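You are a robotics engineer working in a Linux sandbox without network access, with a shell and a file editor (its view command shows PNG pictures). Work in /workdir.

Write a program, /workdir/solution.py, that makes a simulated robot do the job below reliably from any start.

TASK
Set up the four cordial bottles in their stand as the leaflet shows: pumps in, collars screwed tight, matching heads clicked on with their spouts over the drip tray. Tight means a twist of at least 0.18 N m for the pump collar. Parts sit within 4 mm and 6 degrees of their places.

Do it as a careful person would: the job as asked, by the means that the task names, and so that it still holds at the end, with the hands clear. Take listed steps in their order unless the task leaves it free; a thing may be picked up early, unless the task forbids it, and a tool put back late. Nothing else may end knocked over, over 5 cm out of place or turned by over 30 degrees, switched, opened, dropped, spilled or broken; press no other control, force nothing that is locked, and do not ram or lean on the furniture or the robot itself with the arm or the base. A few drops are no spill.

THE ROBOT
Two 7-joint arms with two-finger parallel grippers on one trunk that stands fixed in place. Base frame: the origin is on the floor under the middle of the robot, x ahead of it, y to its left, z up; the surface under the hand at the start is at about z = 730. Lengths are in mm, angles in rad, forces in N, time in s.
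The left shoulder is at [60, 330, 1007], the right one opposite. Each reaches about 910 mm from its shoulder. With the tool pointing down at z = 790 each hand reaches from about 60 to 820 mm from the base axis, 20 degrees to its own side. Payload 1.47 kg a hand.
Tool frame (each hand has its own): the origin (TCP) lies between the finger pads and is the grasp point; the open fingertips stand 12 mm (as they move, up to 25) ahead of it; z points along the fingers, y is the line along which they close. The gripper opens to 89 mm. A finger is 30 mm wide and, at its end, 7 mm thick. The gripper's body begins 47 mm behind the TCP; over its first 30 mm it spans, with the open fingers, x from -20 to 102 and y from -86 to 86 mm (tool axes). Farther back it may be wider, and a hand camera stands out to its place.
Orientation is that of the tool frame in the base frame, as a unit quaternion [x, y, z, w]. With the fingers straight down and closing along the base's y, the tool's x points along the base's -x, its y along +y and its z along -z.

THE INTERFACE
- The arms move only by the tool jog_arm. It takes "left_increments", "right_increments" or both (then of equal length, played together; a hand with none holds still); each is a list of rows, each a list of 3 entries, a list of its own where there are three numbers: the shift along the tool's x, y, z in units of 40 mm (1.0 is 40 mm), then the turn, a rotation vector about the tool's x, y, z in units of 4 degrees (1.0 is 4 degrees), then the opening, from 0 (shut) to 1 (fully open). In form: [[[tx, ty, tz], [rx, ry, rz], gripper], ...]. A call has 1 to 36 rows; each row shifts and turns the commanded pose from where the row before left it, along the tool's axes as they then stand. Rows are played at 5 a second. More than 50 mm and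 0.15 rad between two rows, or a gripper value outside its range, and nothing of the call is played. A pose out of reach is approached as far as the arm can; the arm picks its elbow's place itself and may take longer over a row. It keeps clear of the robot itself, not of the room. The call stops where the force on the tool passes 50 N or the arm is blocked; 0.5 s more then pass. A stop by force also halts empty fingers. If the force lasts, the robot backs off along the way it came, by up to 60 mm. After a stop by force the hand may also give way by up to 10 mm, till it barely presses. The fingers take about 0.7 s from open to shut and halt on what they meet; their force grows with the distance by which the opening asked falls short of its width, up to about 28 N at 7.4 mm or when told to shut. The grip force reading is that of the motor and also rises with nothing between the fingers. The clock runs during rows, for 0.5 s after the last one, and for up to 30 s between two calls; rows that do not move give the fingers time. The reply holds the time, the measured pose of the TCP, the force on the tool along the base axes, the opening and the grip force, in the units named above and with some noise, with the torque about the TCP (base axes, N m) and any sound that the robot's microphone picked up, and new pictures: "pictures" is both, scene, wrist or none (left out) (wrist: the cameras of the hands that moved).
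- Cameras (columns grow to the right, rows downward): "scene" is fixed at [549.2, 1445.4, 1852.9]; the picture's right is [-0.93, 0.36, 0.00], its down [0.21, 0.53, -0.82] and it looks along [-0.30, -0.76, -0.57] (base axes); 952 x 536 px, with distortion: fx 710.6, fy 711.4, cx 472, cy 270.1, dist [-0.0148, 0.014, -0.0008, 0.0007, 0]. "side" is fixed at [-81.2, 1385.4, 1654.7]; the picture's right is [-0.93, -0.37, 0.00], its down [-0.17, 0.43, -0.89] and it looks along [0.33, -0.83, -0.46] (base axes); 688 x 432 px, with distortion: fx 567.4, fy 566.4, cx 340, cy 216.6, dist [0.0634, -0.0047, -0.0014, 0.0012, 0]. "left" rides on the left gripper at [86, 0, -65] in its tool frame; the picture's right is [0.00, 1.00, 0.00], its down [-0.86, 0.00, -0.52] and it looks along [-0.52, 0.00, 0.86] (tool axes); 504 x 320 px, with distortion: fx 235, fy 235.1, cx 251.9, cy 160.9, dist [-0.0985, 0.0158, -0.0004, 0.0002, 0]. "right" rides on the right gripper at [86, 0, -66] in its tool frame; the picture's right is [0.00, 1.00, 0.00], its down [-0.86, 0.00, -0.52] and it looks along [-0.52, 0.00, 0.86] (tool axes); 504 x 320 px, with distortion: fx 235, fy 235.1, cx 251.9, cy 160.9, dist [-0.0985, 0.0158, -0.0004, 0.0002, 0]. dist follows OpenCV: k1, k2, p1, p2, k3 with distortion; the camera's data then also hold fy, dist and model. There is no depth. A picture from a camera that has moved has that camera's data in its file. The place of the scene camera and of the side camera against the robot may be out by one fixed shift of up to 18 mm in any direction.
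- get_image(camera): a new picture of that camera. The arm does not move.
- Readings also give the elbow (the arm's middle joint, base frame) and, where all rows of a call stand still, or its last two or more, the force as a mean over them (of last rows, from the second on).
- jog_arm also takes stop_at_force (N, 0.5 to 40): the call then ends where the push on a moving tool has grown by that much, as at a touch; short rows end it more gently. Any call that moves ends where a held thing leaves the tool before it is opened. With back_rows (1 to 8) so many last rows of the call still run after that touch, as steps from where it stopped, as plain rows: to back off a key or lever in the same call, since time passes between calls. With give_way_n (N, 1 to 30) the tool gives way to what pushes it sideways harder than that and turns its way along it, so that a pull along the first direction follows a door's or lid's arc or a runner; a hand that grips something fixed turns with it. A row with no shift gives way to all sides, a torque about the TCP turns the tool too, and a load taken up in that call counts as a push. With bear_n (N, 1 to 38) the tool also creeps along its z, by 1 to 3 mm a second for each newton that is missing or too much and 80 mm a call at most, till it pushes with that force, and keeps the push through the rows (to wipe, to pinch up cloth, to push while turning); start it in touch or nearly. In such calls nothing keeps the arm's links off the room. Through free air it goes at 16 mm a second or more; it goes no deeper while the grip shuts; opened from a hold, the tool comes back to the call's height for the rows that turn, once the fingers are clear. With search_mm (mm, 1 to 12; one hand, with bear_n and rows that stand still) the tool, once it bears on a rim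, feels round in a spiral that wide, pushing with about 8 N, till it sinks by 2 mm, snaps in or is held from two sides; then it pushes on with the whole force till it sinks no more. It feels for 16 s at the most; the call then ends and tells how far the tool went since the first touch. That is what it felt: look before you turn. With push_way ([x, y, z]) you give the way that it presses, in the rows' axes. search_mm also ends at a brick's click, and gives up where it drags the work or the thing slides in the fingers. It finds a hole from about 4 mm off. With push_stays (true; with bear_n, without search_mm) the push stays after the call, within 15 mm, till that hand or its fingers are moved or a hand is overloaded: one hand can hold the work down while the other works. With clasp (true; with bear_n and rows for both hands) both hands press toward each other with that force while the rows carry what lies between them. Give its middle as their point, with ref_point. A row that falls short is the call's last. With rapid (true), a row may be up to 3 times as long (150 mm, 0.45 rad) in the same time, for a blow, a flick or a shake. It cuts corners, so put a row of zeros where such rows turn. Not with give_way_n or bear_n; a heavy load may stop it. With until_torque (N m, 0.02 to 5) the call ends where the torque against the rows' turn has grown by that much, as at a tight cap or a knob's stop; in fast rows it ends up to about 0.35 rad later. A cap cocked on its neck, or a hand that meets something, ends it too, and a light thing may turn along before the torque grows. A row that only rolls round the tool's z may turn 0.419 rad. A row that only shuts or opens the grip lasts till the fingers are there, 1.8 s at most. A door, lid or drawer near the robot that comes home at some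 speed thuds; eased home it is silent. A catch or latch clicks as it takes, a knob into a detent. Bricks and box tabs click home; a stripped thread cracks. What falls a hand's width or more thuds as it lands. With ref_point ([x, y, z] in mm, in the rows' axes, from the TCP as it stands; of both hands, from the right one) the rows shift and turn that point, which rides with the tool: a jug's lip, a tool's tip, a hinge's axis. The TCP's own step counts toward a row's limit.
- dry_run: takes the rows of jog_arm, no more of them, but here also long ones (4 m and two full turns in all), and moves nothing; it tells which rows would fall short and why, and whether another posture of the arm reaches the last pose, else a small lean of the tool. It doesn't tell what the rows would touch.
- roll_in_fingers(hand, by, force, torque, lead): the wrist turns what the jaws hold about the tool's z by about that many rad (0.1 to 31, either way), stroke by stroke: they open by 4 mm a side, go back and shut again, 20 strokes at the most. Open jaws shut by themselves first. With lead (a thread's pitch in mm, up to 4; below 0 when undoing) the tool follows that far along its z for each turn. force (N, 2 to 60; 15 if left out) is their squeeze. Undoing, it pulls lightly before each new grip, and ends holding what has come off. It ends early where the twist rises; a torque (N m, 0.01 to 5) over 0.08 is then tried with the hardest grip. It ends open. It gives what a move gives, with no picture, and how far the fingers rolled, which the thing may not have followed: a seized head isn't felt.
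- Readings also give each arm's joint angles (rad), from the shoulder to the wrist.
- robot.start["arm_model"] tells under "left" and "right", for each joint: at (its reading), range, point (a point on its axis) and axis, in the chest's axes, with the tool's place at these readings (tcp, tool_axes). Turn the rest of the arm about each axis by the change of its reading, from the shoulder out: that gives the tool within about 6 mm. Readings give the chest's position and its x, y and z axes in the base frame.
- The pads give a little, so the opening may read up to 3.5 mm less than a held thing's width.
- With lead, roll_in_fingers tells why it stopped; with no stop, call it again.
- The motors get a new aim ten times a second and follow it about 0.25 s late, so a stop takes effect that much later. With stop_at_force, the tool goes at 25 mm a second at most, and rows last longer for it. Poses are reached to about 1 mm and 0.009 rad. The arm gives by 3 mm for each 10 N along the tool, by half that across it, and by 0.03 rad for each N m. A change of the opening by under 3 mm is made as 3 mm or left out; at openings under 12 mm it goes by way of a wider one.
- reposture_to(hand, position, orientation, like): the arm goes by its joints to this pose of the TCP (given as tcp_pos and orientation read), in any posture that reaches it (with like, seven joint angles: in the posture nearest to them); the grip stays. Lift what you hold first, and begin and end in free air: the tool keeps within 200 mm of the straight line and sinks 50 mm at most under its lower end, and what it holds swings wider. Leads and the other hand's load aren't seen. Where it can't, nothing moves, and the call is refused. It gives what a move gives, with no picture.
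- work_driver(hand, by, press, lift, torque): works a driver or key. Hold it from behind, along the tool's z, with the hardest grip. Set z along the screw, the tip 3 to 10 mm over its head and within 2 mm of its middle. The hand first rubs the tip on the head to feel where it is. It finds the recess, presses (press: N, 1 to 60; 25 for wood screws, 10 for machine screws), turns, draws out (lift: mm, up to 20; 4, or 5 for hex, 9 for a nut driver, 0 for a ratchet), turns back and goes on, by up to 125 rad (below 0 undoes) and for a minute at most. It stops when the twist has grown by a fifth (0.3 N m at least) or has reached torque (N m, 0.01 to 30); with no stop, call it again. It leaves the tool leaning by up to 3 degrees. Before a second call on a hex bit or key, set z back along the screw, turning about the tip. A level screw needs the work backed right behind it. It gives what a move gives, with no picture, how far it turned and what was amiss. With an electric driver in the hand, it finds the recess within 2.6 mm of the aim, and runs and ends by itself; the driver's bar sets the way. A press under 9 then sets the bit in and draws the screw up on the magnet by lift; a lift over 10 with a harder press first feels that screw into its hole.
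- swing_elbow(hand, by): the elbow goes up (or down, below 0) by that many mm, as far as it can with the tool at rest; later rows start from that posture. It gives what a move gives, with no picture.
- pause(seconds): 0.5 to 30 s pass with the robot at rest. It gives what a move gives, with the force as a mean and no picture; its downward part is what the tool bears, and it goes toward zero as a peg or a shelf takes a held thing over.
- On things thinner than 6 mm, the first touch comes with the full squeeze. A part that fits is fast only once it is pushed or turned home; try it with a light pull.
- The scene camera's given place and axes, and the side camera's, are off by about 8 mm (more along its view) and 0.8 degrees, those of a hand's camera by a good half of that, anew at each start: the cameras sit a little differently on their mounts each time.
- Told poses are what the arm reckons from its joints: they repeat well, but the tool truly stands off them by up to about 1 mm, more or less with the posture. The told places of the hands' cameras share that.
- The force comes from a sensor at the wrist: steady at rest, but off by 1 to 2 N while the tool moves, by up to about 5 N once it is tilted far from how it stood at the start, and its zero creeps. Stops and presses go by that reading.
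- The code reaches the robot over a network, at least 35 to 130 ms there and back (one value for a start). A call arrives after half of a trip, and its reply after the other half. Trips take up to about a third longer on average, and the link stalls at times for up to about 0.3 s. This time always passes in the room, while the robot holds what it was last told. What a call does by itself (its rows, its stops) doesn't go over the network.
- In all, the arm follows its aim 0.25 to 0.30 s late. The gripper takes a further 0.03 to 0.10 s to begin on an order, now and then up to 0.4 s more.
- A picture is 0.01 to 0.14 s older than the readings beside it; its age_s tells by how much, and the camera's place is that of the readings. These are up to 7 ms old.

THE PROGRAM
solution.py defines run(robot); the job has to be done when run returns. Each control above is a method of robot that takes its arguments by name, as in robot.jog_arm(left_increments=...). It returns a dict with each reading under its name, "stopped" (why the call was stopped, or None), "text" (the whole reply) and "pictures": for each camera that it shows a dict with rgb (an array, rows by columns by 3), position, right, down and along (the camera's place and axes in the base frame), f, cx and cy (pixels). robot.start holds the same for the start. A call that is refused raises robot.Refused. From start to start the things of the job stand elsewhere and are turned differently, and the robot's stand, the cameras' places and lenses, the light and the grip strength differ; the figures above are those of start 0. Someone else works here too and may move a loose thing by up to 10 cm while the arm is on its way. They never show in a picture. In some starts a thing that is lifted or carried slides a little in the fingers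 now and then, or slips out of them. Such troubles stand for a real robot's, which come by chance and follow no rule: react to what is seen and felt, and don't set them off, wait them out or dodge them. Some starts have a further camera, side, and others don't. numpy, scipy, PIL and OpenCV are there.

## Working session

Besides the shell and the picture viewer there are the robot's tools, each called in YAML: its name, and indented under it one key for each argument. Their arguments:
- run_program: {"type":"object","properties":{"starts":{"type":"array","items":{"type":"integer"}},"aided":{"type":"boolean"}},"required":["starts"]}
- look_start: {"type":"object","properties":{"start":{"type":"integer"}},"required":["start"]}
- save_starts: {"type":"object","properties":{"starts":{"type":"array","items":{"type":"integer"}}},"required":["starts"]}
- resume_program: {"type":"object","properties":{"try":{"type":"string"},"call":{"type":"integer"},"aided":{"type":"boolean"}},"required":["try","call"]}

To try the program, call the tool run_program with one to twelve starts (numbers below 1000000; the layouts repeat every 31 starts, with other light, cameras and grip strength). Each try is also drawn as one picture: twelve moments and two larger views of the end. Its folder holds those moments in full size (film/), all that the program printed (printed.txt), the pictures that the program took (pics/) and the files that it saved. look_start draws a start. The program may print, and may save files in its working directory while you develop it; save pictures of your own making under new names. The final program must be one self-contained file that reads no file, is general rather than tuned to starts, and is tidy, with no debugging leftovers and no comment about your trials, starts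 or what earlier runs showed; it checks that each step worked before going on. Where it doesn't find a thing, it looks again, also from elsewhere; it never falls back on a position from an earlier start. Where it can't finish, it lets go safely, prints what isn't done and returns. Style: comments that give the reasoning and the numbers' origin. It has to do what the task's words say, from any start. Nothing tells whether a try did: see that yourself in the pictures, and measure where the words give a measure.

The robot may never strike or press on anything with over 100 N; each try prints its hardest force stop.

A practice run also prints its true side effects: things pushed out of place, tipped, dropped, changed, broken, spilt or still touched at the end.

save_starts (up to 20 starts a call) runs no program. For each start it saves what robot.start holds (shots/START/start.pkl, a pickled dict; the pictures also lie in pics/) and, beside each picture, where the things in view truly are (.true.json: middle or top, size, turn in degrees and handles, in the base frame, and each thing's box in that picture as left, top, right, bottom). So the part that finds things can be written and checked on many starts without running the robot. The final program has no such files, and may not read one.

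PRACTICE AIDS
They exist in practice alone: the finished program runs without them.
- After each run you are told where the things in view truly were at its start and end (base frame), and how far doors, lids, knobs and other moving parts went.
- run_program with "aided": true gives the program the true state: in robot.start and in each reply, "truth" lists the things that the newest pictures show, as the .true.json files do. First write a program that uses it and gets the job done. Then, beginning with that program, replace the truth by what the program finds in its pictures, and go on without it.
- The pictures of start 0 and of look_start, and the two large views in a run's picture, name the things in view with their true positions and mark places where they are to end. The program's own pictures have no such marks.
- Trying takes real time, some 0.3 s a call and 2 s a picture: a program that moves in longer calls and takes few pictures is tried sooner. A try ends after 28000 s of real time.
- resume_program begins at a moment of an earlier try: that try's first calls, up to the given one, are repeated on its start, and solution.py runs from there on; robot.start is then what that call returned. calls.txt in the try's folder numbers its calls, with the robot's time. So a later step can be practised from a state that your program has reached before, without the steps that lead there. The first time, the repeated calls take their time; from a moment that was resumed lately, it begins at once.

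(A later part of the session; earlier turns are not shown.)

```bash
cd /workdir && sed -n 300,570p src/p3_arm.py
```

```text
                + 1.5 * norm(run).mean(1) @ (risk[1:] + risk[:-1])

        def free(a, b):
            length = norm(np.diff(trail(a, b, 9), axis=0)).max(1).sum()
            gone = np.linspace(0, length, int(length / 12) + 3)
            needed = np.minimum(berth, np.minimum(spare[a] + 0.1 * gone, spare[b] + 0.1 * gone[::-1]))
            return (self.room(arm, np.linspace(nodes[a], nodes[b], len(gone))) > needed).all()

        spare = np.r_[np.minimum(self.room(arm, nodes[:2]) - 3, 6), np.full(len(nodes), 7 if cramped else berth)]
        queue, closed = [(0.0, [0])], set()
        while queue:
            spent, path = heapq.heappop(queue)
            if path[-1] in closed or len(path) > 1 and not free(*path[-2:]):
                continue
            if path[-1] == 1:
                return list(nodes[path])
            closed.add(path[-1])
            for node in set(range(len(nodes))) - closed:
                heapq.heappush(queue, (spent + cost(path[-1], node), path + [node]))
        return []

    def travel(self, arm, target):
        """On a wide swing the robot may choose another posture than the one that was checked.
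        So the swings are cut short, and the way is planned anew if that happens all the same."""
        for _ in range(4):
            path = self.route(arm, target, False) or self.route(arm, target, True)
            if not path:
                break
            steps = np.vstack([np.linspace(a, b, int(abs(a - b)[1:6].max() / 0.8) + 2)[1:]
                               for a, b in itertools.pairwise(path)])
            for pose, joints in zip([*arm.forward(steps)[0][:-1], target], steps):
                if arm.load:
                    arm.carry(joints)       # the swing then only puts the elbow right
                arm.swing(pose, joints)
                if pose is target:
                    return
                if abs(arm.read("joint angles") - joints).max() > 0.5:
                    break
        arm.jog(raised(arm.pose, 30), stop_at_force=TOUCH)      # higher up it may find one next time
        raise Mishap(f"the {arm.side} arm has no free way")

    def park(self, arm):
        """Wait at the last lookout, on the arm's own side."""
        home = tool_at(*LOOKOUTS[arm.side][-1])
        if norm(arm.pose[:3, 3] - home[:3, 3]) > 10:
            self.travel(arm, home)

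    # ---- looking

    def view(self, arm, pressed=False):
        """A new view. What the hand holds is checked in it, and then masked out."""
        picture, hand = arm.snapshot()
        view = View(picture, hand.pose @ arm.mount, [hand], arm.gain)
        if arm.load:
            self.check_hold(arm, view, pressed)
            view = View(picture, view.pose, [hand, arm.load], arm.gain)
        return view

    def check_hold(self, arm, view, pressed):
        """Between flat pads a part mostly stays as it is. It may also slide, mostly down or out, and
        swivel, above all once `pressed` on something. The less likely the change, the clearer the
        picture has to be. Level edges count as much as upright ones, since only they show a slide."""
        part, (ahead, across, out) = arm.load, arm.pose[:3, :3].T
        frame, others = part.pose @ arm.grasp.frame, self.obstacles(arm)
        cases = [(doubt, (1, 0.2, 0, 0, 0, 0.02), pose)
                 for doubt, pose in zip((0, 0.05), (part.pose, *spun(part, [view], 40)))]
        slides = [(0, far * way) for far in np.arange(3, 8 + part.radius / 3, 2.5)
                  for way in [out] + [across[2] * across - UP] * int(out[2] > -0.99)]
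        slides += [(0.006 * far, -far * out) for far in (3, 6, 9)]
        slides += [(0.01 * abs(far), far * ahead) for far in (3, -3, 6, -6)]
        cases += [(0.035 + doubt, (0.7, 0.2, 0.7, 0, 0, 0.02), shift(*by) @ part.pose) for doubt, by in slides]
        swivels = [(0.22, 0, angle) for angle in (-36, -24, -12, 12, 24, 36)]
        swivels += [(0.15, far, angle) for far in (0, -5) for angle in (0, -12, 12) if pressed]
        cases += [(doubt, (2, 0.2, 2, 0, 0.1, 0.1), raised(frame, far, out) @ turn("y", angle) @ inv(arm.grasp.frame))
                  for doubt, far, angle in swivels]
        best, score = part, 0.24
        for doubt, sigma, pose in cases:
            guess = fitted(part.at(pose), [view], frame, sigma, others, 4 * max(sigma[0], 1))
            edges = Edges(guess, view, others, 2)
            if len(ways := edges.normals ** 2):
                if (merit := np.mean(edges.match(np.eye(4), 0.8)[1] @ ways / (ways.sum(0) + 10)) - doubt) > score:
                    best, score = guess, merit
        dev_hold(arm, view, part, best, others)  #DEV
        part.pose, arm.hold = best.pose, inv(arm.pose) @ best.pose

    def look_at(self, arm, point, like, apart, pressed):
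        """A view of a point of the things `apart`, with the hand turned as nearly as it can be like
        the given pose. The stand may have been moved, so a small part stays above all that is in it."""
        turns = [shift(*-like[:3, 3]) @ like]
        turns += [tool_at(0, 0, 0, yaw, lean) for yaw in range(0, 360, 30) for lean in (0, -30)]
        options = list(itertools.product(turns, range(140, 400, 30)))
        poses = np.array([shift(*point) @ turned_by @ shift(*-(arm.mount @ (0, -0.2 * far, far, 1))[:3])
                          for turned_by, far in options])
        joints, reached = arm.solve(poses)
        eyes = (poses @ arm.mount)[:, :3, 3]
        cost = np.array([far + 100 * norm(to_step(inv(like) @ turned_by)[3:]) for turned_by, far in options])
        cost += 300 * (self.hidden(point, eyes, self.known(arm.load, *apart)) | (eyes[:, 2] < point[2] + 100))
        load = apply(poses @ arm.hold, arm.load.shape.points)
        below = [] if arm.load.shape is BOTTLE else self.riders(self.stand)
        floor = max([TABLE + POCKET_RIM + 24] + [2 * thing.middle[2] - thing.lowest + 3 for thing in below])
        cost += np.where(load[..., 2].min(1) < floor, 350, 50 * self.peril(load)) + 150 * unsteady(joints)
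        cost[~reached | (self.room(arm, joints) < 15)] = np.inf
        if cost.min() == np.inf:
            raise Mishap(f"the {arm.side} hand finds no place to look from")
        self.travel(arm, poses[cost.argmin()])
        return self.view(arm, pressed)

    def tour(self, arm):
        """Views from the arm's lookouts. The first tour also calibrates the camera,
        for which the fingers are shown at several openings."""
        shots, widths = [], []
        for lookout, opening in zip(LOOKOUTS[arm.side], (20, 50, OPEN, OPEN, OPEN)):
            self.travel(arm, tool_at(*lookout))
            if not arm.load:
                arm.grip(opening)
            picture, hand = arm.snapshot()
            shots.append((picture, [hand, arm.load.at(arm.load.pose)] if arm.load else [hand]))
            widths.append(arm.width)

        def views():
            return [View(picture, near[0].pose @ arm.mount, near, arm.gain) for picture, near in shots]

        if arm.mount is None:
            camera = shift(*picture["position"])
            camera[:3, :3] = Rotation.from_matrix(
                np.transpose([picture[axis] for axis in ("right", "down", "along")])).as_matrix()
            arm.mount = inv(hand.pose) @ camera
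            arm.gain = white_balance(views())
            arm.mount = calibrate([View(shot[0], arm.mount, [], arm.gain) for shot in shots], widths, arm.mount)
        return views()

    def look_further(self, views):
        """Views from four more places, chosen to show what the things have hidden of the table."""
        points = np.insert(GRID[15:160:6, 35:-40:6], 2, MAT + 10, -1).reshape(-1, 3)

        def shown(camera, points):      # in the picture, ahead of the fingers and not far off
            x, y, z = apply(inv(camera), points).T
            return (abs(x) < 0.9 * z) & (-0.6 * z < y) & (y < 0) & (z < 520) \
                & ~self.hidden(camera[:3, 3], points, self.known())

        count, more = np.sum([shown(view.pose, points) for view in views], 0), []
        points, count = points[count < 2], count[count < 2]
        for arm in self.arms:
            poses = np.array([tool_at(x, arm.pivots[0, 1] + y, 1040, yaw, -10) for x in (380, 520, 660)
                              for y in (-200, 0, 200) for yaw in range(0, 360, 60)])
            joints, reached = arm.solve(poses)
            poses = poses[reached & (self.room(arm, joints) > 30)]
            shows = np.array([shown(pose @ arm.mount, points) for pose in poses])
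            for _ in range(min(len(poses), 2)):
                best = np.argmax(shows @ 0.3 ** count * np.random.uniform(0.5, 1, len(poses)))  # anew each time
                count += shows[best]
                self.travel(arm, poses[best])
                more.append(self.view(arm))
            self.park(arm)
        return more

    def survey(self):
        """Look over the whole table, check each thing's place and search for the missing."""
        first = self.stand.pose is None
        self.park(self.arms[1])
        tours = {arm: self.tour(arm) for arm in self.arms}
        views = sum(tours.values(), [])
        for things in [self.things[:2], self.things[:2], self.things] if first else []:
            self.take_stock(things, views)
            for arm, tour in tours.items() if self.known(self.leaflet) else ():
                arm.mount = true_up(tour, self.known(self.leaflet), arm.mount)
        self.take_stock(self.things, views)
        if len(self.known()) < len(self.things):
            views += self.look_further(views)
            self.take_stock(self.things, views, FAINT)      # a close look comes before any grasp
        return views

    def take_stock(self, things, views, least=SEEN):
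        self.check_places(things, views)
        for thing in things:
            if thing.pose is None:
                self.find(thing, views, least)

    def check_places(self, things, views):
        for thing in things:
            loose = thing.base is not self.stand and not self.holder(thing)
            if thing.pose is not None and loose and not self.refit(thing, views, close=False):
                if len(RESTS[thing.shape]) > 1:
                    thing.pose = thing.base = None
                elif not self.find(thing, views) and thing is self.stand:
                    raise Mishap("the stand is not to be seen")

    def appraise(self, thing, start, views, close):
        """Fit a thing and what sits on it, from the pose `start` on; gives (agreement, pose).
        Close views come from one side only, so they must be clear to change how a part lies."""
        riders = self.riders(thing)
        others = self.known(thing, *riders, *(arm.load for arm in self.arms))

        def group(pose):
            return [thing.at(pose)] + [rider.at(pose @ inv(thing.pose) @ rider.pose) for rider in riders]

        def slid(sigma, reach, pose=start):
            sights = [(view, group(pose)) for view in views]
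            return fit(sights, shift(*thing.at(pose).middle), sigma, others, reach) @ pose

        def judged(measure, pose):
            moved = group(pose)
            return measure(moved, views, others + moved)

        if thing.base:      # it has a mm or two of play
            cases = [(doubt, slid((1.5, 1.5, 0, 0, 0, 0.03), 4, pose))
                     for doubt, pose in zip((0, 0.06), (start, *spun(thing, views)))]
        elif len(RESTS[thing.shape]) == 1:      # a wide search can slip along a thing whose ends don't show
            cases = [(doubt, slid((10, 10, 0, 0, 0, 0.1), reach)) for doubt, reach in ((0, 2), (0.02, 8), (0.06, 20))]
        else:               # close up, glare can bleach out a colour
            cases = [(doubt, slid((15, 15, 0, 0, 0, 0.3), reach)) for doubt, reach in ((0, 8), (0.03, 2)) if close]
            settled = settle(thing.at(start), views, others)
            cases.append((0.1, settled.pose))
            if start is thing.pose and max(judged(matched, pose) for _, pose in cases) < 0.5:
                # A shadow may have drawn the fit aside, so it is also begun from all round.
                cases += [(0.14, settle(thing.at(shift(*aside) @ start), views, others, 8 if close else 2).pose)
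                          for aside in ring(5, 0)[::5]]
            level, tipped = levelled(settled)
            if tipped > 1:
                cases += [(0.12, slid((15, 15, 0, 0, 0, 0.3), 8, raised(level.pose, z - level.lowest)))
                          for z in (TABLE, MAT)]
            if thing.shape is COLLAR:       # a mat's edge tips it by 20 degrees at most
                cases = [(doubt + 0.12 * (levelled(thing.at(pose))[1] > 22), pose) for doubt, pose in cases]
        _, pose = max(cases, key=lambda case: len(cases) > 1 and judged(matched, case[1]) - case[0])
        if close: dev_fit("refit", thing, thing.at(pose), judged(agreement, pose), views, others)  #DEV
        # From afar, the edge of a mat or of the tray can pass for a lying pump.
        return judged(agreement, pose) - 0.1 * (thing.shape is PUMP and not thing.base and not close), pose

    def refit(self, thing, views, close=True):
        """Correct a thing's pose, if the views bear out that it is about there."""
        score, pose = self.appraise(thing, thing.pose, views, close)
        if close and thing.shape is COLLAR and not thing.base and wrong_end(thing.at(pose), views):
            score, pose = self.appraise(thing, pose @ shift(z=COLLAR.high[2]) @ turn("y", 180), views, close)
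        if there := score > (THERE if close else SEEN):
            self.move(thing, pose)
        return there

    def find(self, thing, views, least=SEEN):
        """Search the rack, then the table and, for what may have fallen, the stand."""
        riders = self.riders(thing)
        others = self.known(thing, *riders)
        twins = [other.middle for other in others if other.shape is thing.shape]
        leaflet = [other for other in others if other is self.leaflet]

        def new(middle):        # neither a twin that is known already, nor a piece of the leaflet
            return all(norm(middle - twin) > 22 for twin in twins) and self.gaps(middle[None], leaflet) > 8

        def best(found):
            return max(((score, pose) for score, pose in found if new(thing.at(pose).middle)),
                       key=lambda item: item[0], default=(0, shift()))

        score, pose = best([])
        if thing.shape is PUMP and self.rack.pose is not None:
            slots = [thing.at(self.rack.pose @ shift(x, 0, 8)) for x in SLOT_X]
            if (found := best((agreement(slot, views, others), slot.pose) for slot in slots))[0] > SEEN:
                (score, pose), thing.base = found, self.rack
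        wanted = 4 if thing.shape is COLLAR else 1
        for lifts in ([0], [TRAY - 3, POCKET_RIM - 3]) if len(RESTS[thing.shape]) > 1 else ([0],):
            if score <= SEEN:
                starts = [start for lift in lifts for start in search(thing, riders, views, others, wanted, lift)]
                score, pose = best([(score, pose)] + [self.appraise(thing, start, views, False) for start in starts])
        if score > least:
            self.move(thing, pose)
        return score > least
```

```bash
cd /workdir && cat src/p4_hands.py
```

```text
# ---------------------------------------------------------------- grasping

# The tool's pose in the part's frame; `frame` has y across the pads and z along the part.
Grasp = collections.namedtuple("Grasp", "cost width pose frame by_foot")
# The tool's pose on a part, and the direction that it comes from and leaves in.
Stance = collections.namedtuple("Stance", "cost arm grasp tool way", defaults=[None] * 4)
NO_STANCE = Stance(np.inf)

# Bands that the pads can take: frame, width, lower and upper end, turns of the hand.
# Parts that lie the wrong way up are taken by the foot, which leaves their top to the other hand.
FOOT = turn("y", 180)
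BANDS = {BOTTLE: [(shift(), 52, 85, 114, [0]), (shift(), 52, 62, 91, [0]), (FOOT, 52, -55, -26, [0]),
                  (FOOT, 64.5, -55, -26, [30, 45, 60]), (FOOT, 59, -55, -26, [15, 75])],    # by its corners
         PUMP: [(shift(), 15, 127, 142, [0]), (FOOT, 16.6, -116, -106, [0]),
                (FOOT, 6.4, -72, -68, [0]), (FOOT, 6.4, -47, -43, [0])],                    # by its tube
         COLLAR: [(shift(), 35.6, 5, 19, [0]), (FOOT, 35.6, -8, 0, [0])],
         HEAD: [(shift(), 25.6, 11, 25, range(10, 360, 20)), (FOOT, 21.5, -7, 0, range(0, 360, 15))],
         STAND: [(shift(y=POCKET_Y), 16, 40, 56, [90, 270]),        # the wall between two pockets, or an end
                 *((shift(x, POCKET_Y), 79, 30, 56, [0, 180]) for x in (-130, 130))],
         RACK: [(shift(), 30, 112, 130, [0])]}
ALIKE = {BOTTLE: 90, PUMP: 20, COLLAR: 15, HEAD: 360, STAND: 360, RACK: 180}    # turns that change nothing
DEPTH = {BOTTLE: 40, PUMP: 122, COLLAR: 48, HEAD: 11}       # from first overlap to the seat
GAPE = 16           # how much wider than a part the fingers open
HOVER = 65          # how far from a part a hand stops to look
RAKE = 50           # how far a part is drawn out of a corner: half the hand's width
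BACK_OFF = collections.defaultdict(lambda: 40, {BOTTLE: 90})    # a bottle's top is up to 80 above the fingertips


def mat_of(rack):
    """The rack's pose, turned so that its mat lies toward -y. The two are one piece;
    the mat is 280 wide and reaches 260 toward the robot."""
    return rack @ turn("z", 180 * (rack[0, 1] < 0))


def cheapest(stances):
    return min(stances, key=lambda stance: stance.cost, default=NO_STANCE)


@functools.lru_cache(None)
def grasps(shape):
    """Ways to hold a shape, plainest first. The hand may lean about the line that it closes
    along, or stand back; the pads' lowest corner never passes the band's lower end."""
    found = []
    for rank, (origin, width, low, high, spins) in enumerate(BANDS[shape]):
        by_foot, half = origin is FOOT, (high - low) / 2
        leans, backs = (range(-90, 91, 15), [0]) if by_foot else (range(-90, 31, 15), [0, 3, 6])
        for spin, lean, back in itertools.product(spins, leans, backs):
            sine, cosine = np.sin(np.radians(lean)), np.cos(np.radians(lean))
            x = (14.6 - half) * sine        # a pad is 29.2 wide and ends 1.4 short of the tip
            height = low + max(half, half * cosine + (14.6 - abs(x)) * abs(sine))
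            frame = origin @ shift(z=height) @ turn("z", spin)
            pose = frame @ tool_at(0, 0, 0, 0, lean) @ shift(-x, 0, 1.4 + half - back - tip_of(width))
            cost = max(lean / 3, -lean / 5) + 1.5 * back + 6 * rank + (shape is HEAD) * (spin % 180 - 90) ** 2 / 150
            in_pockets = shape is STAND and rank == 0       # which its model leaves out
            if in_pockets or hand_shape(round(width + 4)).gap(apply(inv(pose), shape.skin)).min() > 1:
                found.append(Grasp(cost, width, pose, frame, by_foot))
    return sorted(found, key=lambda grasp: grasp.cost)


@functools.lru_cache(None)
def rakes():
    """Poses of the shut hand, upright or tilted any way, with the edge that leads along x at the origin."""
    poses = []
    for tilt, yaw in itertools.product((0, 20, 40, 60), range(0, 360, 90)):
        for toward in range(0, 360, 45) if tilt else [0]:
            pose = turn("zyz", (-toward, tilt, toward)) @ tool_at(0, 0, 0, yaw)
            x, y, z = apply(pose, hand_shape(0).points).T
            low = z < z.min() + 4
            poses.append(shift(-x[low].max(), -y[low].mean(), -z.min()) @ pose)
    return np.array(poses)


class Hands(Scene):
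    """Taking things, and bringing them into a hold that suits the place they go to."""

    def __init__(self, robot):
        super().__init__(robot)
        self.spots = []     # where parts have stood level, so that another can be set there

    def stance(self, arm, grasp, part, pose, rise=HOVER, slanted=False, obstacles=None):
        """The best way to have the hand on a part at that pose, with a straight way of
        `rise` to it: from above or, if it may be `slanted`, along the fingers."""
        if obstacles is None:
            obstacles = self.known(part)
        tools = [pose @ turn("z", spin) @ grasp.pose for spin in range(0, 360, ALIKE[part.shape])]
        options = [(tool, UP) for tool in tools if tool[2, 2] < 0.1]
        options += [(tool, -tool[:3, 2]) for tool in tools if slanted and -0.99 < tool[2, 2] < 0.1]
        if not options:
            return NO_STANCE
        poses = np.array([[raised(tool, h, way) for h in np.linspace(0, rise, 5)] for tool, way in options])
        joints, reached = arm.solve(poses.reshape(-1, 4, 4))
        joints = joints.reshape(-1, 5, 7)
        usable = np.flatnonzero(reached.reshape(-1, 5).all(1) & (np.ptp(joints[..., 6], axis=1) < 1))
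        room, opening = np.full(len(options), 12.0), min(grasp.width + GAPE, OPEN)
        floor = min(part.at(pose).lowest, TABLE + TRAY) if tilt_of(pose) > 60 else MAT     # what it fell on
        for level in range(5):
            if len(usable):
                room[usable] = np.minimum(
                    room[usable], self.clearance(arm, joints[usable, level], opening, obstacles, floor))
                usable = usable[room[usable] > 2.5]
        top = part.at(pose).middle + 0.4 * part.shape.high[2] * max(pose[2, 2], 0) * UP
        cost = (12 - room) ** 2 / 6 + 0.3 * abs(joints[:, 0, 6]) + 12 * unsteady(joints).max(1) \
            + 10 * self.hidden(top, (poses[:, 3] @ arm.mount)[:, :3, 3], obstacles)
        for tool in part.failed:
            cost += 8 * ramp(norm((poses[:, 0] - tool) @ (40, 0, -40, 1)), 40, 0)
        return cheapest(Stance(cost[i], arm, grasp, *options[i]) for i in usable)

    def placing(self, arm, grasp, part, goal):
        return NO_STANCE if grasp.by_foot else self.stance(arm, grasp, part, goal, DEPTH[part.shape] + 25)

    def plan(self, part, pose, goal=None, detours=True, limit=np.inf):
        """How to take a part at that pose so that it gets to the goal most simply: straight
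        there, or else by way of the table or of the other hand."""
        best = Stance(limit)
        seated = pose[2, 3] > MAT + 4 and tilt_of(pose) < 10
        rise = max(HOVER, seated * (DEPTH.get(part.shape, 0) + 15))
        for grasp, arm in itertools.product(grasps(part.shape), self.arms):
            if grasp.cost + 60 * grasp.by_foot >= best.cost:
                continue
            stance = self.stance(arm, grasp, part, pose, rise, not seated)
            cost = grasp.cost + stance.cost
            if goal is not None and cost < best.cost:
                detour = 60 if grasp.by_foot else 20 if grasp.pose[2, 2] < -0.4 else np.inf
                cost += min(self.placing(arm, grasp, part, goal).cost, detour if detours else np.inf)
            if cost < best.cost:
                best = stance._replace(cost=cost)
        return best if best.arm else NO_STANCE

    def review(self, part, views):
        """Correct a loose part's pose from close views. It may have been moved between them, so
        the newest one that shows its place has to bear it out by itself as well. But glare can hide
        it close up: if a look round has found it again just where it was missed, it is there."""
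        if part.base:
            self.refit(part.base, views)
        before, group, others = part.middle, [part] + self.riders(part), self.known(*(arm.load for arm in self.arms))
        newest = [view for view in views if len(outline(part, view, others)[0]) > 40][-1:] or views
        missed = not self.refit(part, views) or norm(part.middle - before) > 8 \
            or agreement(group, newest, others) < agreement(group, views, others) / 2
        if missed and norm(part.missed_at - before) > 5:
            part.missed_at = before
            raise Mishap(f"the {part.name} is not where it was")

    def take(self, part, stance, review):
        """Close the fingers on a part, looking twice on the way. False if the part
        turns out to lie so differently that the grasp has to be chosen anew."""
        _, arm, grasp, tool, way = stance
        planned, views = part.pose, []
        on_part = inv(planned) @ tool
        part.failed.append(tool)
        arm.grip(grasp.width + GAPE)
        self.travel(arm, raised(tool, HOVER, way))
        for height in (28, 0):
            views.append(self.view(arm))
            review(part, views)
            aim = part.pose @ on_part
            if norm(to_step(inv(tool) @ aim) * (1, 1, 1, 70, 70, 40)) > 8:
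                arm.jog(raised(tool, HOVER, way))
                return False
            arm.jog(raised(aim, height, way), stop_at_force=TOUCH)
            if norm((arm.pose - raised(aim, height, way))[:3, 3]) > 3.5:
                arm.jog(raised(tool, HOVER, way))
                raise Mishap(f"the fingers met something on their way to the {part.name}")
        arm.grip(0)
        if abs(arm.width - grasp.width) > 3:
            arm.grip(0)         # the fingers start late now and then
        if abs(arm.width - grasp.width) > 3:
            arm.grip(max(arm.width, grasp.width) + GAPE)
            arm.jog(raised(aim, HOVER, way))
            raise Mishap(f"the fingers did not close on the {part.name}")
        # The pads have centred and squared the part; in the other ways it is as last seen.
        arm.hold = from_step(to_step(inv(arm.pose) @ aim) * (1, 0, 1, 0, 1, 0)) @ inv(grasp.pose)
        arm.load, arm.grasp, part.base = part, grasp, None
        part.failed.clear()
        return True

    @staticmethod
    def let_go(arm, way=UP):
        """Open and draw back till the fingers are clear of the part."""
        shape, arm.load = arm.load and arm.load.shape, None
        arm.grip(arm.grasp.width + GAPE)
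        arm.jog(raised(arm.pose, BACK_OFF[shape], way))

    def slide(self, thing, goal):
        """Draw the stand, or the rack with its mat, a little way along the table."""
        for _ in range(3):
            around = self.known(thing, *self.riders(thing))
            stances = (self.stance(arm, grasp, thing, thing.pose) for grasp in grasps(thing.shape)
                       for arm in self.arms if self.stance(arm, grasp, thing, goal, obstacles=around).arm)
            stance = cheapest(itertools.islice((stance for stance in stances if stance.arm), 4))
            if stance.arm:
                self.park(self.other_arm(stance.arm))
                if self.take(thing, stance, self.review):
                    stance.arm.load = None      # it is never lifted
                    stance.arm.jog(goal @ inv(thing.pose) @ stance.arm.pose, stop_at_force=20)
                    self.let_go(stance.arm)
                    self.move(thing, goal)
                    self.survey()
                    return

    def ways_out(self, part):
        """Free directions for a part, each with a cost for the room that a hand would lack after the move."""
        others, ways, gone = self.known(part), ring(1, 0), np.linspace(0, RAKE, 8)[:, None]
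        paths = apply(part.pose, part.shape.skin) + gone[..., None, None] * ways[:, None]
        gaps = self.gaps(paths, others)
        free = (gaps > min(gaps[0, 0], 0) - 1 - 0.1 * gone).all(0)      # it may glance along a wall
        room = self.gaps(paths[-1, :, ::4, None] + np.outer((25, 60, 100), UP), others, 80.0).mean(1)
        in_mat = apply(inv(mat_of(self.rack.pose) @ shift(0, -120, TABLE - MAT)), paths[-1])
        shoves_mat = (abs(in_mat) < (140, 140, MAT - TABLE - 1)).all(-1).any(-1)
        cost = 4 * self.peril(paths[-1]) + 2 * ways[:, 0] + (80 - room) / 3 + 20 * shoves_mat
        return [(cost[i], ways[i]) for i in np.argsort(cost) if free[i]]

    def stroke(self, part):
        """The best start for raking a part out, with the whole move as its way. The fingertips
        come down behind the part or, for lack of room, on its far shoulder or on its back."""
        others, floor, best = self.known(part), min(part.lowest, TABLE + TRAY) - 1, NO_STANCE
        # What share of the move is made, and how far the hand is raised and drawn back.
        stages = (0, 0, 0), (0, 25, 0), (0, 25, 40), (0.3, 0, 0), (0.65, 0, 0), (1, 0, 0), (1, 25, 40)
        length = part.shape.high[2]
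        axis = apply(part.pose, np.outer(np.linspace(0, length, int(length / 40) + 3)[1:-1], UP))
        for (lack, way), point in itertools.product(self.ways_out(part)[::3], axis):
            top, back = (min(200 - 200 / part.nearness(point + 200 * out, point[None], 0)[0], 30)
                         for out in (UP, -way))
            for (risk, behind, above), arm in itertools.product(
                    ((0, back + 4, -3), (5, 0.6 * back, top / 2), (12, -5, top - 3)), self.arms):
                # Chance has a say, so that a stroke that did nothing is not simply repeated.
                cost = lack + risk + norm(point - part.middle) / 15 + 12 * (1 + rakes()[:, 2, 2]) \
                    + 2 * abs(rakes()[:, 0, 0]) + np.random.uniform(0, 4)
                start = point - behind * way + max(above, floor + 3 - point[2]) * UP
                tools = shift(*start) @ turn("z", np.degrees(np.arctan2(way[1], way[0]))) @ rakes()
                move, usable = (max(behind, 0) + RAKE) * way, np.flatnonzero(cost < best.cost)
                for share, rise, off in stages:
                    if len(usable):
                        joints, reached = arm.solve(shift(*share * move + rise * UP) @ tools[usable] @ shift(z=-off))
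                        usable = usable[reached & (self.clearance(arm, joints, 0, others, floor) > 2.5)]
                best = cheapest([best, *(Stance(cost[i], arm, None, tools[i], move) for i in usable)])
        return best

    def rake(self, part):
        """Draw a part that lies in a corner into the open with the shut fingertips, if that can be done."""
        _, arm, _, tool, move = NO_STANCE if part.base else self.stroke(part)
        if arm:
            self.park(self.other_arm(arm))
            arm.grip(0)
            self.travel(arm, raised(tool, 25) @ shift(z=-40))
            if not arm.jog(raised(tool, 25), stop_at_force=TOUCH)["stopped"]:
                # In rows of 1 mm, so as not to flick it away. On its back they need a push of some 4 N.
                if arm.play([raised(tool, -z) for z in range(26)], stop_at_force=TOUCH / 2)["stopped"]:
                    arm.jog(raised(arm.pose, -1.5))
                arm.jog(shift(*move) @ arm.pose, stop_at_force=TOUCH + 4)
            arm.jog(raised(arm.pose, 25) @ shift(z=-40), stop_at_force=TOUCH + 4)
            part.pose, part.failed = None, []
            raise Mishap(f"the {part.name} had to be raked out")

    def pick(self, part, goal):
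        for _ in range(4):
            stance = self.plan(part, part.pose, goal)
            if not stance.arm:
                break
            arm = stance.arm
            self.park(self.other_arm(arm))
            if self.take(part, stance, self.review):
                part.lay, tool, width = part.pose, arm.pose, arm.width
                seated = part.pose[2, 3] > MAT + 4 and tilt_of(part.pose) < 10
                if abs(part.pose[2, :3]).max() > 0.999 and part.lowest < MAT + 2:
                    self.spots.append(np.r_[(part.pose @ (0, 0, part.shape.high[2] / 2, 1))[:2], part.lowest])
                if arm.jog(raised(arm.pose, max(HOVER, seated * (DEPTH[part.shape] + 15)), stance.way))["stopped"]:
                    raise Mishap(f"lifting the {part.name} failed")
                if abs(arm.width - width) > 1 and not seated:       # it hangs by an edge: back down with it
                    arm.jog(tool, stop_at_force=TOUCH / 2)
                    self.let_go(arm, stance.way)
                    raise Mishap(f"the {part.name} has slid in the fingers")
                self.view(arm)
                return
        raise Mishap(f"no hand can get at the {part.name}")

    def set_down(self, arm, goal, more=(), keep_free=()):
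        """Stand the held part on a free spot, or a pump in the rack, or leave it at one of
        `more` poses, so that it can go to the goal from there."""
        part, best, mat = arm.load, NO_STANCE, mat_of(self.rack.pose)
        if part.shape is PUMP:
            base, rise, poses = self.rack, DEPTH[PUMP] + 25, [self.rack.pose @ shift(x, 0, 8) for x in SLOT_X]
        else:
            spots = [(mat @ (x, y, 0, 1))[:3] for y in (-130, -80, -180) for x in (0, 50, -50, 100, -100)]
            spots += [spot for spot in self.spots if abs(apply(inv(mat), spot[None])[0, 0]) > 170]
            base, rise, poses = None, HOVER, [shift(*spot) @ turn("z", yaw_of(self.stand.pose) + yaw)
                                              for spot in spots for yaw in range(0, ALIKE[part.shape], 45)]
        around = [*self.known(part, base), *keep_free]
        poses = [pose for pose in poses if self.gaps(apply(pose, part.shape.skin)[None], around) > 20]
        for pose in [*poses, *more]:
            if best.cost > 4:
                stance = self.stance(arm, arm.grasp, part, pose, rise)
                if stance.cost < best.cost:
                    onward = min(self.plan(part, pose, goal, False, min(best.cost - stance.cost, 20)).cost, 50)
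                    best = cheapest([best, stance._replace(cost=stance.cost + onward)])
        if not best.arm:
            raise Mishap(f"there is no place to set the {part.name} down")
        self.park(self.other_arm(arm))
        self.travel(arm, raised(best.tool, rise))
        self.view(arm)
        tool = best.tool @ inv(arm.grasp.pose) @ inv(arm.hold)
        arm.jog(raised(tool, rise - 20))
        arm.jog(raised(tool, -8), stop_at_force=TOUCH / 2)
        if arm.pose[2, 3] > tool[2, 3] + 15:
            arm.jog(raised(tool, rise))
            raise Mishap(f"something is in the way of setting the {part.name} down")
        self.let_go(arm)
        part.pose, part.base = best.tool @ inv(arm.grasp.pose), base

    def hand_over(self, giver, goal):
        """Hold the part out level between the two arms, for the other hand to take its top."""
        part, taker, best, offer = giver.load, self.other_arm(giver), NO_STANCE, None
        toward = turn("x", -90 if giver.side == "right" else 90)
        poses = np.array([shift(x, 0, 1040) @ toward @ turn("z", roll) @ inv(giver.hold)
                          for x in (420, 500) for roll in range(0, 360, 30)])
        joints, reached = giver.solve(poses)
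        reached &= giver.solve(poses @ shift(z=-BACK_OFF[part.shape]), 0.3)[1]
        opened = Thing("hand", hand_shape(round(giver.width + GAPE)))
        for tool in poses[reached & (self.room(giver, joints) > 15) & (unsteady(joints) < 1)]:
            obstacles = self.known(part) + [giver.hand().at(tool), opened.at(tool)]
            for grasp in grasps(part.shape):
                if grasp.cost < min(best.cost, 10) and grasp.pose[2, 2] < -0.99:
                    stance = self.stance(taker, grasp, part, tool @ giver.hold, HOVER, True, obstacles)
                    if grasp.cost + stance.cost < best.cost:
                        best, offer = stance._replace(cost=grasp.cost + stance.cost), tool
        if not best.arm:
            raise Mishap(f"the hands cannot pass the {part.name}")

        def review(part, views):
            others = self.known(part) + [giver.hand()]
            seen = fitted(part, views, shift(*part.middle), [2] * 3 + [0.02] * 3, others)
            dev_fit("offer", part, seen, [agreement(seen, views, others)], views, others)  #DEV
            part.pose = seen.pose

        self.park(taker)
        self.travel(giver, offer)
        self.view(giver)
        if self.take(part, best._replace(way=-best.tool[:3, 2]), review):
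            self.let_go(giver, -giver.pose[:3, 2])
            self.park(giver)
            self.view(taker)

    def fetch(self, part, goal):
        """Get a part into a hand that can set it at the goal, and give the stance for that."""
        for _ in range(8):
            arm = self.holder(part)
            if arm is None:
                self.pick(part, goal)
            elif arm.grasp.by_foot:
                self.hand_over(arm, goal)
            else:
                stance = self.placing(arm, arm.grasp._replace(pose=inv(arm.hold)), part, goal)
                if stance.arm:
                    return stance
                self.set_down(arm, goal)
        raise Mishap(f"the {part.name} could not be got into a good hold")
```

```bash
cd /workdir && cat src/p5_job.py
```

```text
# ---------------------------------------------------------------- the job

HEIGHT = {BOTTLE: 0, PUMP: 20, COLLAR: 128, HEAD: 171.5}    # of each foot, over the bottle's
ENTERED = {BOTTLE: 20, PUMP: 20, COLLAR: 6, HEAD: 8}        # caught on a rim, a part stands higher than that
TURNS, PITCH, THREAD = 4 * np.pi, 3, 6      # a collar's travel: two turns of 3 mm
TIGHT = 0.25        # N m: the 0.18 asked for, with a margin of twice the sensor's noise
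SQUARE = 4          # degrees: the 6 allowed, less what the pictures may be off by
ROUNDS = 12         # so many in a row may get no further before the job is given up


class Job(Hands):
    def __init__(self, robot):
        super().__init__(robot)
        self.pockets = {}                                   # colour: x along the stand
        self.orders = [list(COLOURS) for _ in range(4)]     # the colours, as they are taken in each step
        self.home = {}                                      # where the stand and the rack stood at first
        self.stacks = {colour: [] for colour in COLOURS}    # the parts fitted so far
        self.turned = collections.Counter()                 # rad, for each colour's collar
        self.tight, self.clicked = set(), set()             # colours

    def read_labels(self, views):
        """Each pocket has its cordial's colour on a label above the tray. Where the labels
        show too poorly to say otherwise, the leaflet's order holds."""
        votes = 0.1 * np.eye(4)
        for view, (number, x) in itertools.product(views, enumerate(POCKET_X)):
            points = apply(self.stand.pose, np.array(
                [(x + along, -12, z) for along in range(-24, 25, 6) for z in range(32, 49, 4)]))
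            if apply(inv(self.stand.pose), view.eye[None])[0, 1] < -100:
                pixels = view.project(points)[None]
                seen = sample(view.clear, pixels) * ~self.hidden(view.eye, points, self.known(self.stand))
                votes[number] += [np.mean(seen * sample(view.mask(colour), pixels)) for colour in COLOURS]
        log("labels", votes.round(2).tolist())  #DEV
        order = max(itertools.permutations(range(4)), key=lambda order: votes[range(4), order].sum())
        self.pockets = {COLOURS[colour]: x for colour, x in zip(order, POCKET_X)}

    def seat(self, shape, colour):
        """Where a part belongs: on the axis of the two below it, and square with the stand."""
        pose = self.stand.pose @ shift(self.pockets[colour], POCKET_Y, POCKET_FLOOR)
        below = [part for part in self.stacks[colour] if HEIGHT[part.shape] < HEIGHT[shape]][-2:]
        if below:
            pose[:3, 3] = np.mean([part.pose[:3, 3] - HEIGHT[part.shape] * UP for part in below], 0)
        return raised(pose, HEIGHT[shape] + THREAD * (shape is COLLAR and colour not in self.tight))

    def next_parts(self, colour):
        """The parts that could go into this pocket next."""
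        parts = ([self.bottles[colour]], self.pumps, self.collars, [self.heads[colour]], [])
        return [part for part in parts[len(self.stacks[colour])] if part.base is not self.stand]

    def sight(self, colour, views):
        """Correct the poses of the stand and of what is in this pocket from close views. The
        parts start from the middles of their pockets each time, so that no errors add up."""
        for pocket, stack in self.stacks.items():
            for part in stack:
                part.pose = shift(*(self.seat(BOTTLE, pocket) - part.pose)[:2, 3]) @ part.pose
        self.review(self.stand, views)
        for part in self.stacks[colour][-2:]:
            self.refit(part, views)

    def adopt(self, part, colour, views, close=True):
        """Count a part as fitted if the views show it in its seat."""
        seat, top, others = self.seat(part.shape, colour), (0, 0, part.shape.high[2], 1), self.known(part)
        guesses = [fitted(part.at(pose), views, shift(*(pose @ top)[:3]), (2, 2, 0.3, 0.01, 0.01, 0.05), others)
                   for pose in (seat, part.pose, *spun(part.at(seat), views)) if pose is not None]
        seen = max(guesses, key=lambda guess: matched(guess, views, others) + 0.04 * (guess is guesses[0]))
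        dev_fit("confirm", part.at(seat), seen, agreement(seen, views, others), views, others)  #DEV
        if agreement(seen, views, others) < (THERE if close else SEEN) or norm((seen.pose - seat) @ top) > 6:
            return False
        part.pose = shift(*(seen.pose @ top)[:2], seat[2, 3]) @ turn("z", yaw_of(seen.pose))
        part.base = self.stand
        self.stacks[colour].append(part)
        return True

    def check_places(self, things, views):
        """Also look into the stand: a part may have fallen out of its seat, or into it."""
        super().check_places(things, views)
        for colour in self.pockets:
            for part in self.stacks[colour][-1:]:
                fast = colour in {COLLAR: self.tight, HEAD: self.clicked}.get(part.shape, ())
                if not self.refit(part, views) and not fast:
                    part.pose = part.base = None
                    self.stacks[colour].pop()
            for part in self.next_parts(colour):
                near = part.pose is None or norm((part.pose - self.seat(part.shape, colour))[:3, 3]) < 25
                if near and not self.holder(part) and self.adopt(part, colour, views, close=False):
                    break

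    def draw_stand_near(self):
        """Screwing needs an upright hand, which reaches 685 from its shoulder at the collars' height.
        A stand too far off is drawn nearer, but ends within 50 mm and 30 degrees of its first place."""
        shoulders = np.array([arm.pivots[0, :2] for arm in self.arms])
        pockets = np.array([(x, POCKET_Y, 0) for x in POCKET_X])

        def beyond(pose):
            return norm(apply(pose, pockets)[:, None, :2] - shoulders).min(1).max() - 685

        def free(pose):
            way = np.linspace(apply(self.stand.pose, STAND.skin), apply(pose, STAND.skin), 4)[1:]
            return (self.gaps(way, self.known(self.stand, *self.riders(self.stand))) > (0, 4, 8)).all()

        if beyond(self.stand.pose) > 0:
            options = [(10 * max(beyond(pose) + 8, 0) + far + abs(spin), pose)
                       for far in (20, 30, 40) for spin in range(-20, 21, 10) for way in ring(far, 0)
                       if free(pose := self.home[self.stand] @ shift(*way) @ turn("z", spin))]
            if options:
                self.slide(self.stand, min(options, key=lambda option: option[0])[1])

    def clear_way(self, wanted, seat):
        """For a part that no hand can get at: move a loose part that is in the way, or else the rack
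        or the part itself. One of its own kind is left, as that will go to its own seat meanwhile."""
        for part in self.known(self.stand, self.rack, self.leaflet):
            near = norm(part.middle - wanted.middle) < part.radius + wanted.radius + 40
            if near and not part.base and part.shape is not wanted.shape:
                pose, part.pose = part.pose, None
                stance = self.plan(wanted, wanted.pose, seat)
                part.pose = pose
                if stance.arm and self.plan(part, pose).arm:
                    self.move_aside(part, stance.arm.hand().at(stance.tool))
                    return
        behind_rack = apply(inv(mat_of(self.rack.pose)), wanted.middle[None])[0, 1] > 15
        if not (behind_rack and self.draw_rack_near(wanted)):
            self.rake(wanted)
            if not self.draw_rack_near(wanted):
                raise Mishap(f"no hand can get at the {wanted.name}")

    def move_aside(self, part, *keep_free):
        self.pick(part, None)
        self.set_down(self.holder(part), None, keep_free=keep_free)

    def draw_rack_near(self, wanted):
        """A hand has to lean over the rack to get at a part behind it, which it can't far off.
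        The rack's mat is then drawn 38 mm nearer. It ends near the table's edge, so parts
        on the table there are moved first. Tells whether the rack was drawn."""
        home = mat_of(self.home[self.rack])
        goal = shift(*(raised(home, -38, home[:3, 1]) - self.rack.pose)[:2, 3]) @ self.rack.pose
        if norm((goal - self.rack.pose)[:2, 3]) < 10 or (abs(inv(home) @ wanted.pose)[:2, 3] > (200, 80)).any():
            return False
        for part in self.known(self.stand, self.rack, self.leaflet):
            local = apply(inv(home) @ part.pose, part.shape.skin)
            if part.lowest < MAT - 3 and ((abs(local[:, 0]) < 145) & (local[:, 1] < -230) & (local[:, 2] < 6)).any():
                self.move_aside(part)
        self.slide(self.rack, goal)
        return norm((goal - self.rack.pose)[:2, 3]) < 10

    def install(self, part, colour):
        """Fetch a part, set it into its seat, and see that it stays there."""
        stance = self.fetch(part, self.seat(part.shape, colour))
        arm, stack, depth = stance.arm, self.stacks[colour], DEPTH[part.shape]
        spin = inv(self.seat(part.shape, colour)) @ stance.tool @ arm.hold
        self.clicked.discard(colour)
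        self.turned[colour] = 0

        def tool(height):
            return raised(self.seat(part.shape, colour) @ spin @ inv(arm.hold), height)

        def entered():
            return arm.pose[2, 3] < tool(ENTERED[part.shape])[2, 3]

        self.park(self.other_arm(arm))
        mouth = self.seat(part.shape, colour)[:3, 3] + (depth - 20 * (len(stack) > 1)) * UP
        for attempt in range(3):
            # The part hides its seat at the last, so the first look is from the side.
            views = [self.look_at(arm, mouth, stance.tool, [self.stand] + stack, attempt > 0)]
            self.sight(colour, views)
            self.travel(arm, tool(depth + 25))
            for _ in range(3):
                arm.jog(tool(depth + 14), stop_at_force=TOUCH)
                views.append(self.view(arm))
                self.sight(colour, views)
                if norm((arm.pose - tool(depth + 14))[:3, 3]) < 3:
                    break
            else:
                continue        # it has not come to rest over its seat
            arm.jog(tool(depth + 4), stop_at_force=TOUCH)
            weight = arm.read("force")
            arm.jog(tool(-6), stop_at_force=TOUCH)
            log("  down: left %.1f" % (arm.pose - tool(0))[2, 3], "lateral", (arm.pose - tool(0))[:2, 3].round(1))  #DEV
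            if part.shape is HEAD:
                if self.click(arm, tool(0), weight, entered()):
                    self.clicked.add(colour)
                    break
                self.view(arm)      # the head may have slid up in the fingers
            elif not entered():
                arm.jog(tool(-6), stop_at_force=TOUCH)      # it may only have rubbed
                if attempt and not entered():
                    arm.jog(arm.pose, bear_n=8, search_mm=5, push_way=(-arm.pose[2, :3]).tolist())
            # Seats are met within 3 mm of their height. A part that meets none is looked at once more.
            unseated = part.shape is not HEAD and arm.pose[2, 3] < tool(-4)[2, 3]
            if entered() and (attempt or not unseated):
                break
            arm.jog(raised(arm.pose, (tool(depth + 25) - arm.pose)[2, 3]))
        else:
            self.set_down(arm, self.seat(part.shape, colour))       # for a fresh hold
            raise Mishap(f"the {part.name} does not go into its seat")
        self.ease_off(arm, weight)
        self.let_go(arm)
        if not self.adopt(part, colour, [self.view(arm)]):
            raise Mishap(f"the {part.name} did not stay in its seat")

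    def click(self, arm, seated, weight, on_stem):
        """Press a head down its stem till it snaps, which takes up to some 35 N; the first
        4 mm go with under half of that. The arm bends aside by 0.1 mm for each N, so each
        step also steers it back over the stem."""
        first = arm.pose[2, 3]
        for _ in range(40):
            reply = arm.jog(shift(*0.6 * (seated - arm.pose)[:2, 3], -1.5) @ arm.pose)
            snapped = "snap" in reply["text"] or "click" in reply["text"]
            push, height = norm(arm.read("force") - weight), arm.pose[2, 3]
            on_stem |= height < first - 1.5
            if snapped or reply["stopped"] or push > (43 if on_stem else 19) or height < seated[2, 3] - 5:
                break
        self.ease_off(arm, weight)
        return snapped

    @staticmethod
    def ease_off(arm, weight):
        """Take the push off before letting go, or the hand would spring down."""
        pressed = arm.pose
        for _ in range(5):
            push = (arm.read("force") - weight)[2]
            if push < 4:
                break
            arm.jog(shift(*(pressed - arm.pose)[:2, 3], min(push / 2.5, 5)) @ arm.pose)

    def stand_over(self, colour, grasps):
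        """Bring an open hand 14 mm short of its hold on the top part in a pocket, looking
        twice on the way. Gives the arm and the tool's pose for that hold."""
        part = self.stacks[colour][-1]
        stances = [self.stance(arm, grasp, part, part.pose, 38) for arm in self.arms for grasp in grasps]
        stance = cheapest(s._replace(cost=s.cost + s.grasp.cost + norm((s.tool - s.arm.pose)[:3, 3]) / 50)
                          for s in stances if s.arm)
        if not stance.arm:
            raise Mishap(f"no hand can stand over the {colour} bottle")
        arm, on_part, views = stance.arm, inv(part.pose) @ stance.tool, []
        self.park(self.other_arm(arm))
        arm.grasp = stance.grasp
        arm.grip(stance.grasp.width + GAPE)
        self.travel(arm, raised(stance.tool, 38))
        for height in (26, 14):
            views.append(self.view(arm))
            self.sight(colour, views)
            if arm.jog(raised(part.pose @ on_part, height), stop_at_force=TOUCH)["stopped"]:
                raise Mishap(f"the fingers met something over the {colour} bottle")
        return arm, part.pose @ on_part

    def tighten(self, colour):
        """The collar runs free for two turns and then comes tight within 0.1 rad. At 0.35 N m or
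        so the whole stand would turn, so the last of the way is gone slowly and with a push
        that holds the stand down. A collar that binds early is cocked, and is turned back."""
        collar = self.stacks[colour][2]
        arm, tool = self.stand_over(colour, grasps(COLLAR)[:1])
        sunk = THREAD * min(self.turned[colour] / TURNS, 1)
        if arm.jog(raised(tool, -sunk), stop_at_force=TOUCH)["stopped"]:
            raise Mishap("the fingers met something on their way to a collar")

        def twist(by, pace, torque):
            start = arm.pose
            stopped = arm.jog(start @ from_step([0, 0, PITCH * by / (2 * np.pi), 0, 0, by]), pace,
                              until_torque=torque)["stopped"]
            self.turned[colour] += to_step(inv(start) @ arm.pose)[5]
            return "torque" in (stopped or "")

        if (free := TURNS - 0.8 - self.turned[colour]) > 1:
            self.turned[colour] += arm.call("roll_in_fingers", hand=arm.side, by=free, force=20,
                                            torque=0.07, lead=PITCH)["fingers rolled"]
        for _ in range(8):
            joints = arm.read("joint angles")
            joints[6] = 0       # the wrist turns back to its middle
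            arm.jog(arm.pose @ turn("z", yaw_of(inv(arm.pose) @ arm.forward(joints[None])[0][0])))
            arm.grip(0)
            if twist(1.4, 0.04, 0.08):
                if self.turned[colour] < TURNS - 3:
                    arm.call("roll_in_fingers", hand=arm.side, by=-1 - self.turned.pop(colour), force=28, lead=-PITCH)
                    break
                weight = arm.read("force")
                arm.jog(raised(arm.pose, -3))
                if twist(0.25, 0.01, TIGHT):
                    collar.pose = raised(collar.pose, -THREAD)
                    self.tight.add(colour)
                self.ease_off(arm, weight)
                break
            arm.grip(arm.grasp.width + GAPE)
        self.let_go(arm)
        if colour not in self.tight:
            raise Mishap(f"the {colour} bottle's collar did not come tight")
        self.sight(colour, [self.view(arm)])

    def press_home(self, colour):
        """For a head that slides in the grip before it clicks: press it with the shut fingertips."""
        arm, tool = self.stand_over(colour, grasps(HEAD)[:2])
        seated = shift(*self.seat(HEAD, colour)[:3, 3] - tool[:3, 3]) @ raised(tool, HEAD.high[2] + tip_of(0))
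        arm.jog(raised(seated, 18))
        arm.grip(0)
        weight = arm.read("force")
        arm.jog(seated, stop_at_force=TOUCH)
        # A head that stays down on its stem under the full push has clicked unheard.
        if self.click(arm, seated, weight, True) or arm.pose[2, 3] < seated[2, 3] + 4:
            self.clicked.add(colour)
        arm.jog(raised(seated, 40))
        if colour not in self.clicked:
            raise Mishap(f"the {colour} head does not click")

    def askew(self, colour):
        """By how many degrees a head's spout is off being square to the tray."""
        return wrap(yaw_of(self.heads[colour].pose) - yaw_of(self.stand.pose))

    def aim_spout(self, colour):
        head = self.heads[colour]
        arm, tool = self.stand_over(colour, grasps(HEAD)[:12])
        if arm.jog(tool, stop_at_force=TOUCH)["stopped"]:
            raise Mishap(f"the fingers met something on their way to the {head.name}")
        arm.grip(0)
        arm.jog(head.pose @ turn("z", -self.askew(colour)) @ inv(head.pose) @ arm.pose, 0.04, until_torque=0.12)
        head.pose = head.pose @ turn("z", yaw_of(arm.pose @ inv(tool)))
        self.let_go(arm)
        self.sight(colour, [self.view(arm)])
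        if abs(self.askew(colour)) > SQUARE:
            raise Mishap(f"the {head.name}'s spout does not stay square to the tray")

    def put(self, colour):
        """Fit the next part; of parts that are all alike, the one in hand or the easiest."""
        parts = self.next_parts(colour)
        loose = [part for part in parts if self.holder(part)] or [part for part in parts if part.pose is not None]
        if not loose:
            raise Mishap(f"no {parts[0].name} is to be seen")
        best, cost = loose[0], np.inf
        for arm in self.arms:
            if arm.load not in (None, best):
                self.set_down(arm, None, [arm.load.lay])
        if not self.holder(best):
            for part in loose:
                plan = self.plan(part, part.pose, self.seat(part.shape, colour), limit=cost)
                if plan.arm:
                    best, cost = part, plan.cost
            if cost == np.inf:
                return self.clear_way(best, self.seat(best.shape, colour))
            if len(best.failed) > 2:
                self.rake(best)
        return self.install(best, colour)

    def steps_left(self):
        """What is still to do, in the leaflet's order: the way to do it, the colour, and what is amiss."""
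        for level, kind in enumerate(("bottle", "pump", "collar", "head")):
            for colour in self.orders[level]:
                fitted_in = len(self.stacks[colour]) > level
                if not fitted_in:
                    yield self.put, colour, f"the {kind} is not in place"
                if kind == "collar" and colour not in self.tight:
                    yield self.tighten, colour, "the collar is not tight"
                if kind == "head" and colour not in self.clicked:
                    yield self.press_home, colour, "the head is not clicked on"
                if kind == "head" and fitted_in and abs(self.askew(colour)) > SQUARE:
                    yield self.aim_spout, colour, "the spout is askew"

    def look_round(self):
        for arm in self.arms:
            if not arm.load and arm.opening == 0 and arm.width > EMPTY:     # stopped with a hand on the work
                self.let_go(arm)
        views = self.survey()
        if self.stand.pose is None or self.rack.pose is None:
            raise Mishap("the stand or the pump rack is not to be seen")
        self.home.setdefault(self.stand, self.stand.pose)
        if self.rack not in self.home or norm((self.rack.pose - self.home[self.rack])[:2, 3]) > 48:
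            self.home[self.rack] = self.rack.pose       # further off than it is ever drawn, someone has moved it
        if not self.pockets:
            self.read_labels(views)
            # The far pockets come first, while the way is open and there is most choice.
            # The bottles come from the left, the other parts from the right.
            for order, arm in zip(self.orders, self.arms + 2 * self.arms[1:]):
                order.sort(key=lambda colour: -norm(self.seat(BOTTLE, colour)[:3, 3] - arm.pivots[0]))
        if any(self.steps_left()) and not any(arm.load for arm in self.arms):
            self.draw_stand_near()

    def work(self):
        """Each round begins with a look at everything. The job is done when that shows
        nothing left to do; the hands are then high up and clear."""
        lefts = []
        while len(lefts) <= ROUNDS or min(lefts[-ROUNDS:]) < min(lefts[:-ROUNDS]):
            colour = None
            try:
                self.look_round()
                if not any(self.steps_left()):
                    return
                while any(self.steps_left()):
                    step, colour, _ = next(self.steps_left())
                    step(colour)
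            except Mishap as mishap:
                print(f"Looking round again: {mishap}.")
                log("MISHAP", mishap)  #DEV
                if not any(arm.load for arm in self.arms):
                    for order in self.orders:       # the other colours go first, and may clear the way
                        order.sort(key=lambda other: other == colour)
            lefts.append(len(list(self.steps_left())))

    def leave(self):
        """Set down what is still held, take the hands clear and tell what is not done."""
        for arm in self.arms:
            try:
                if arm.load:
                    self.set_down(arm, None, [arm.load.lay])
                self.park(arm)
            except Mishap as mishap:
                print(f"The {arm.side} hand stays where it is: {mishap}.")
        for _, colour, fault in self.steps_left():
            print(f"Not done at the {colour} bottle: {fault}.")


def run(robot):
    job = Job(robot)
    try:
        job.work()
    finally:
        job.leave()
```

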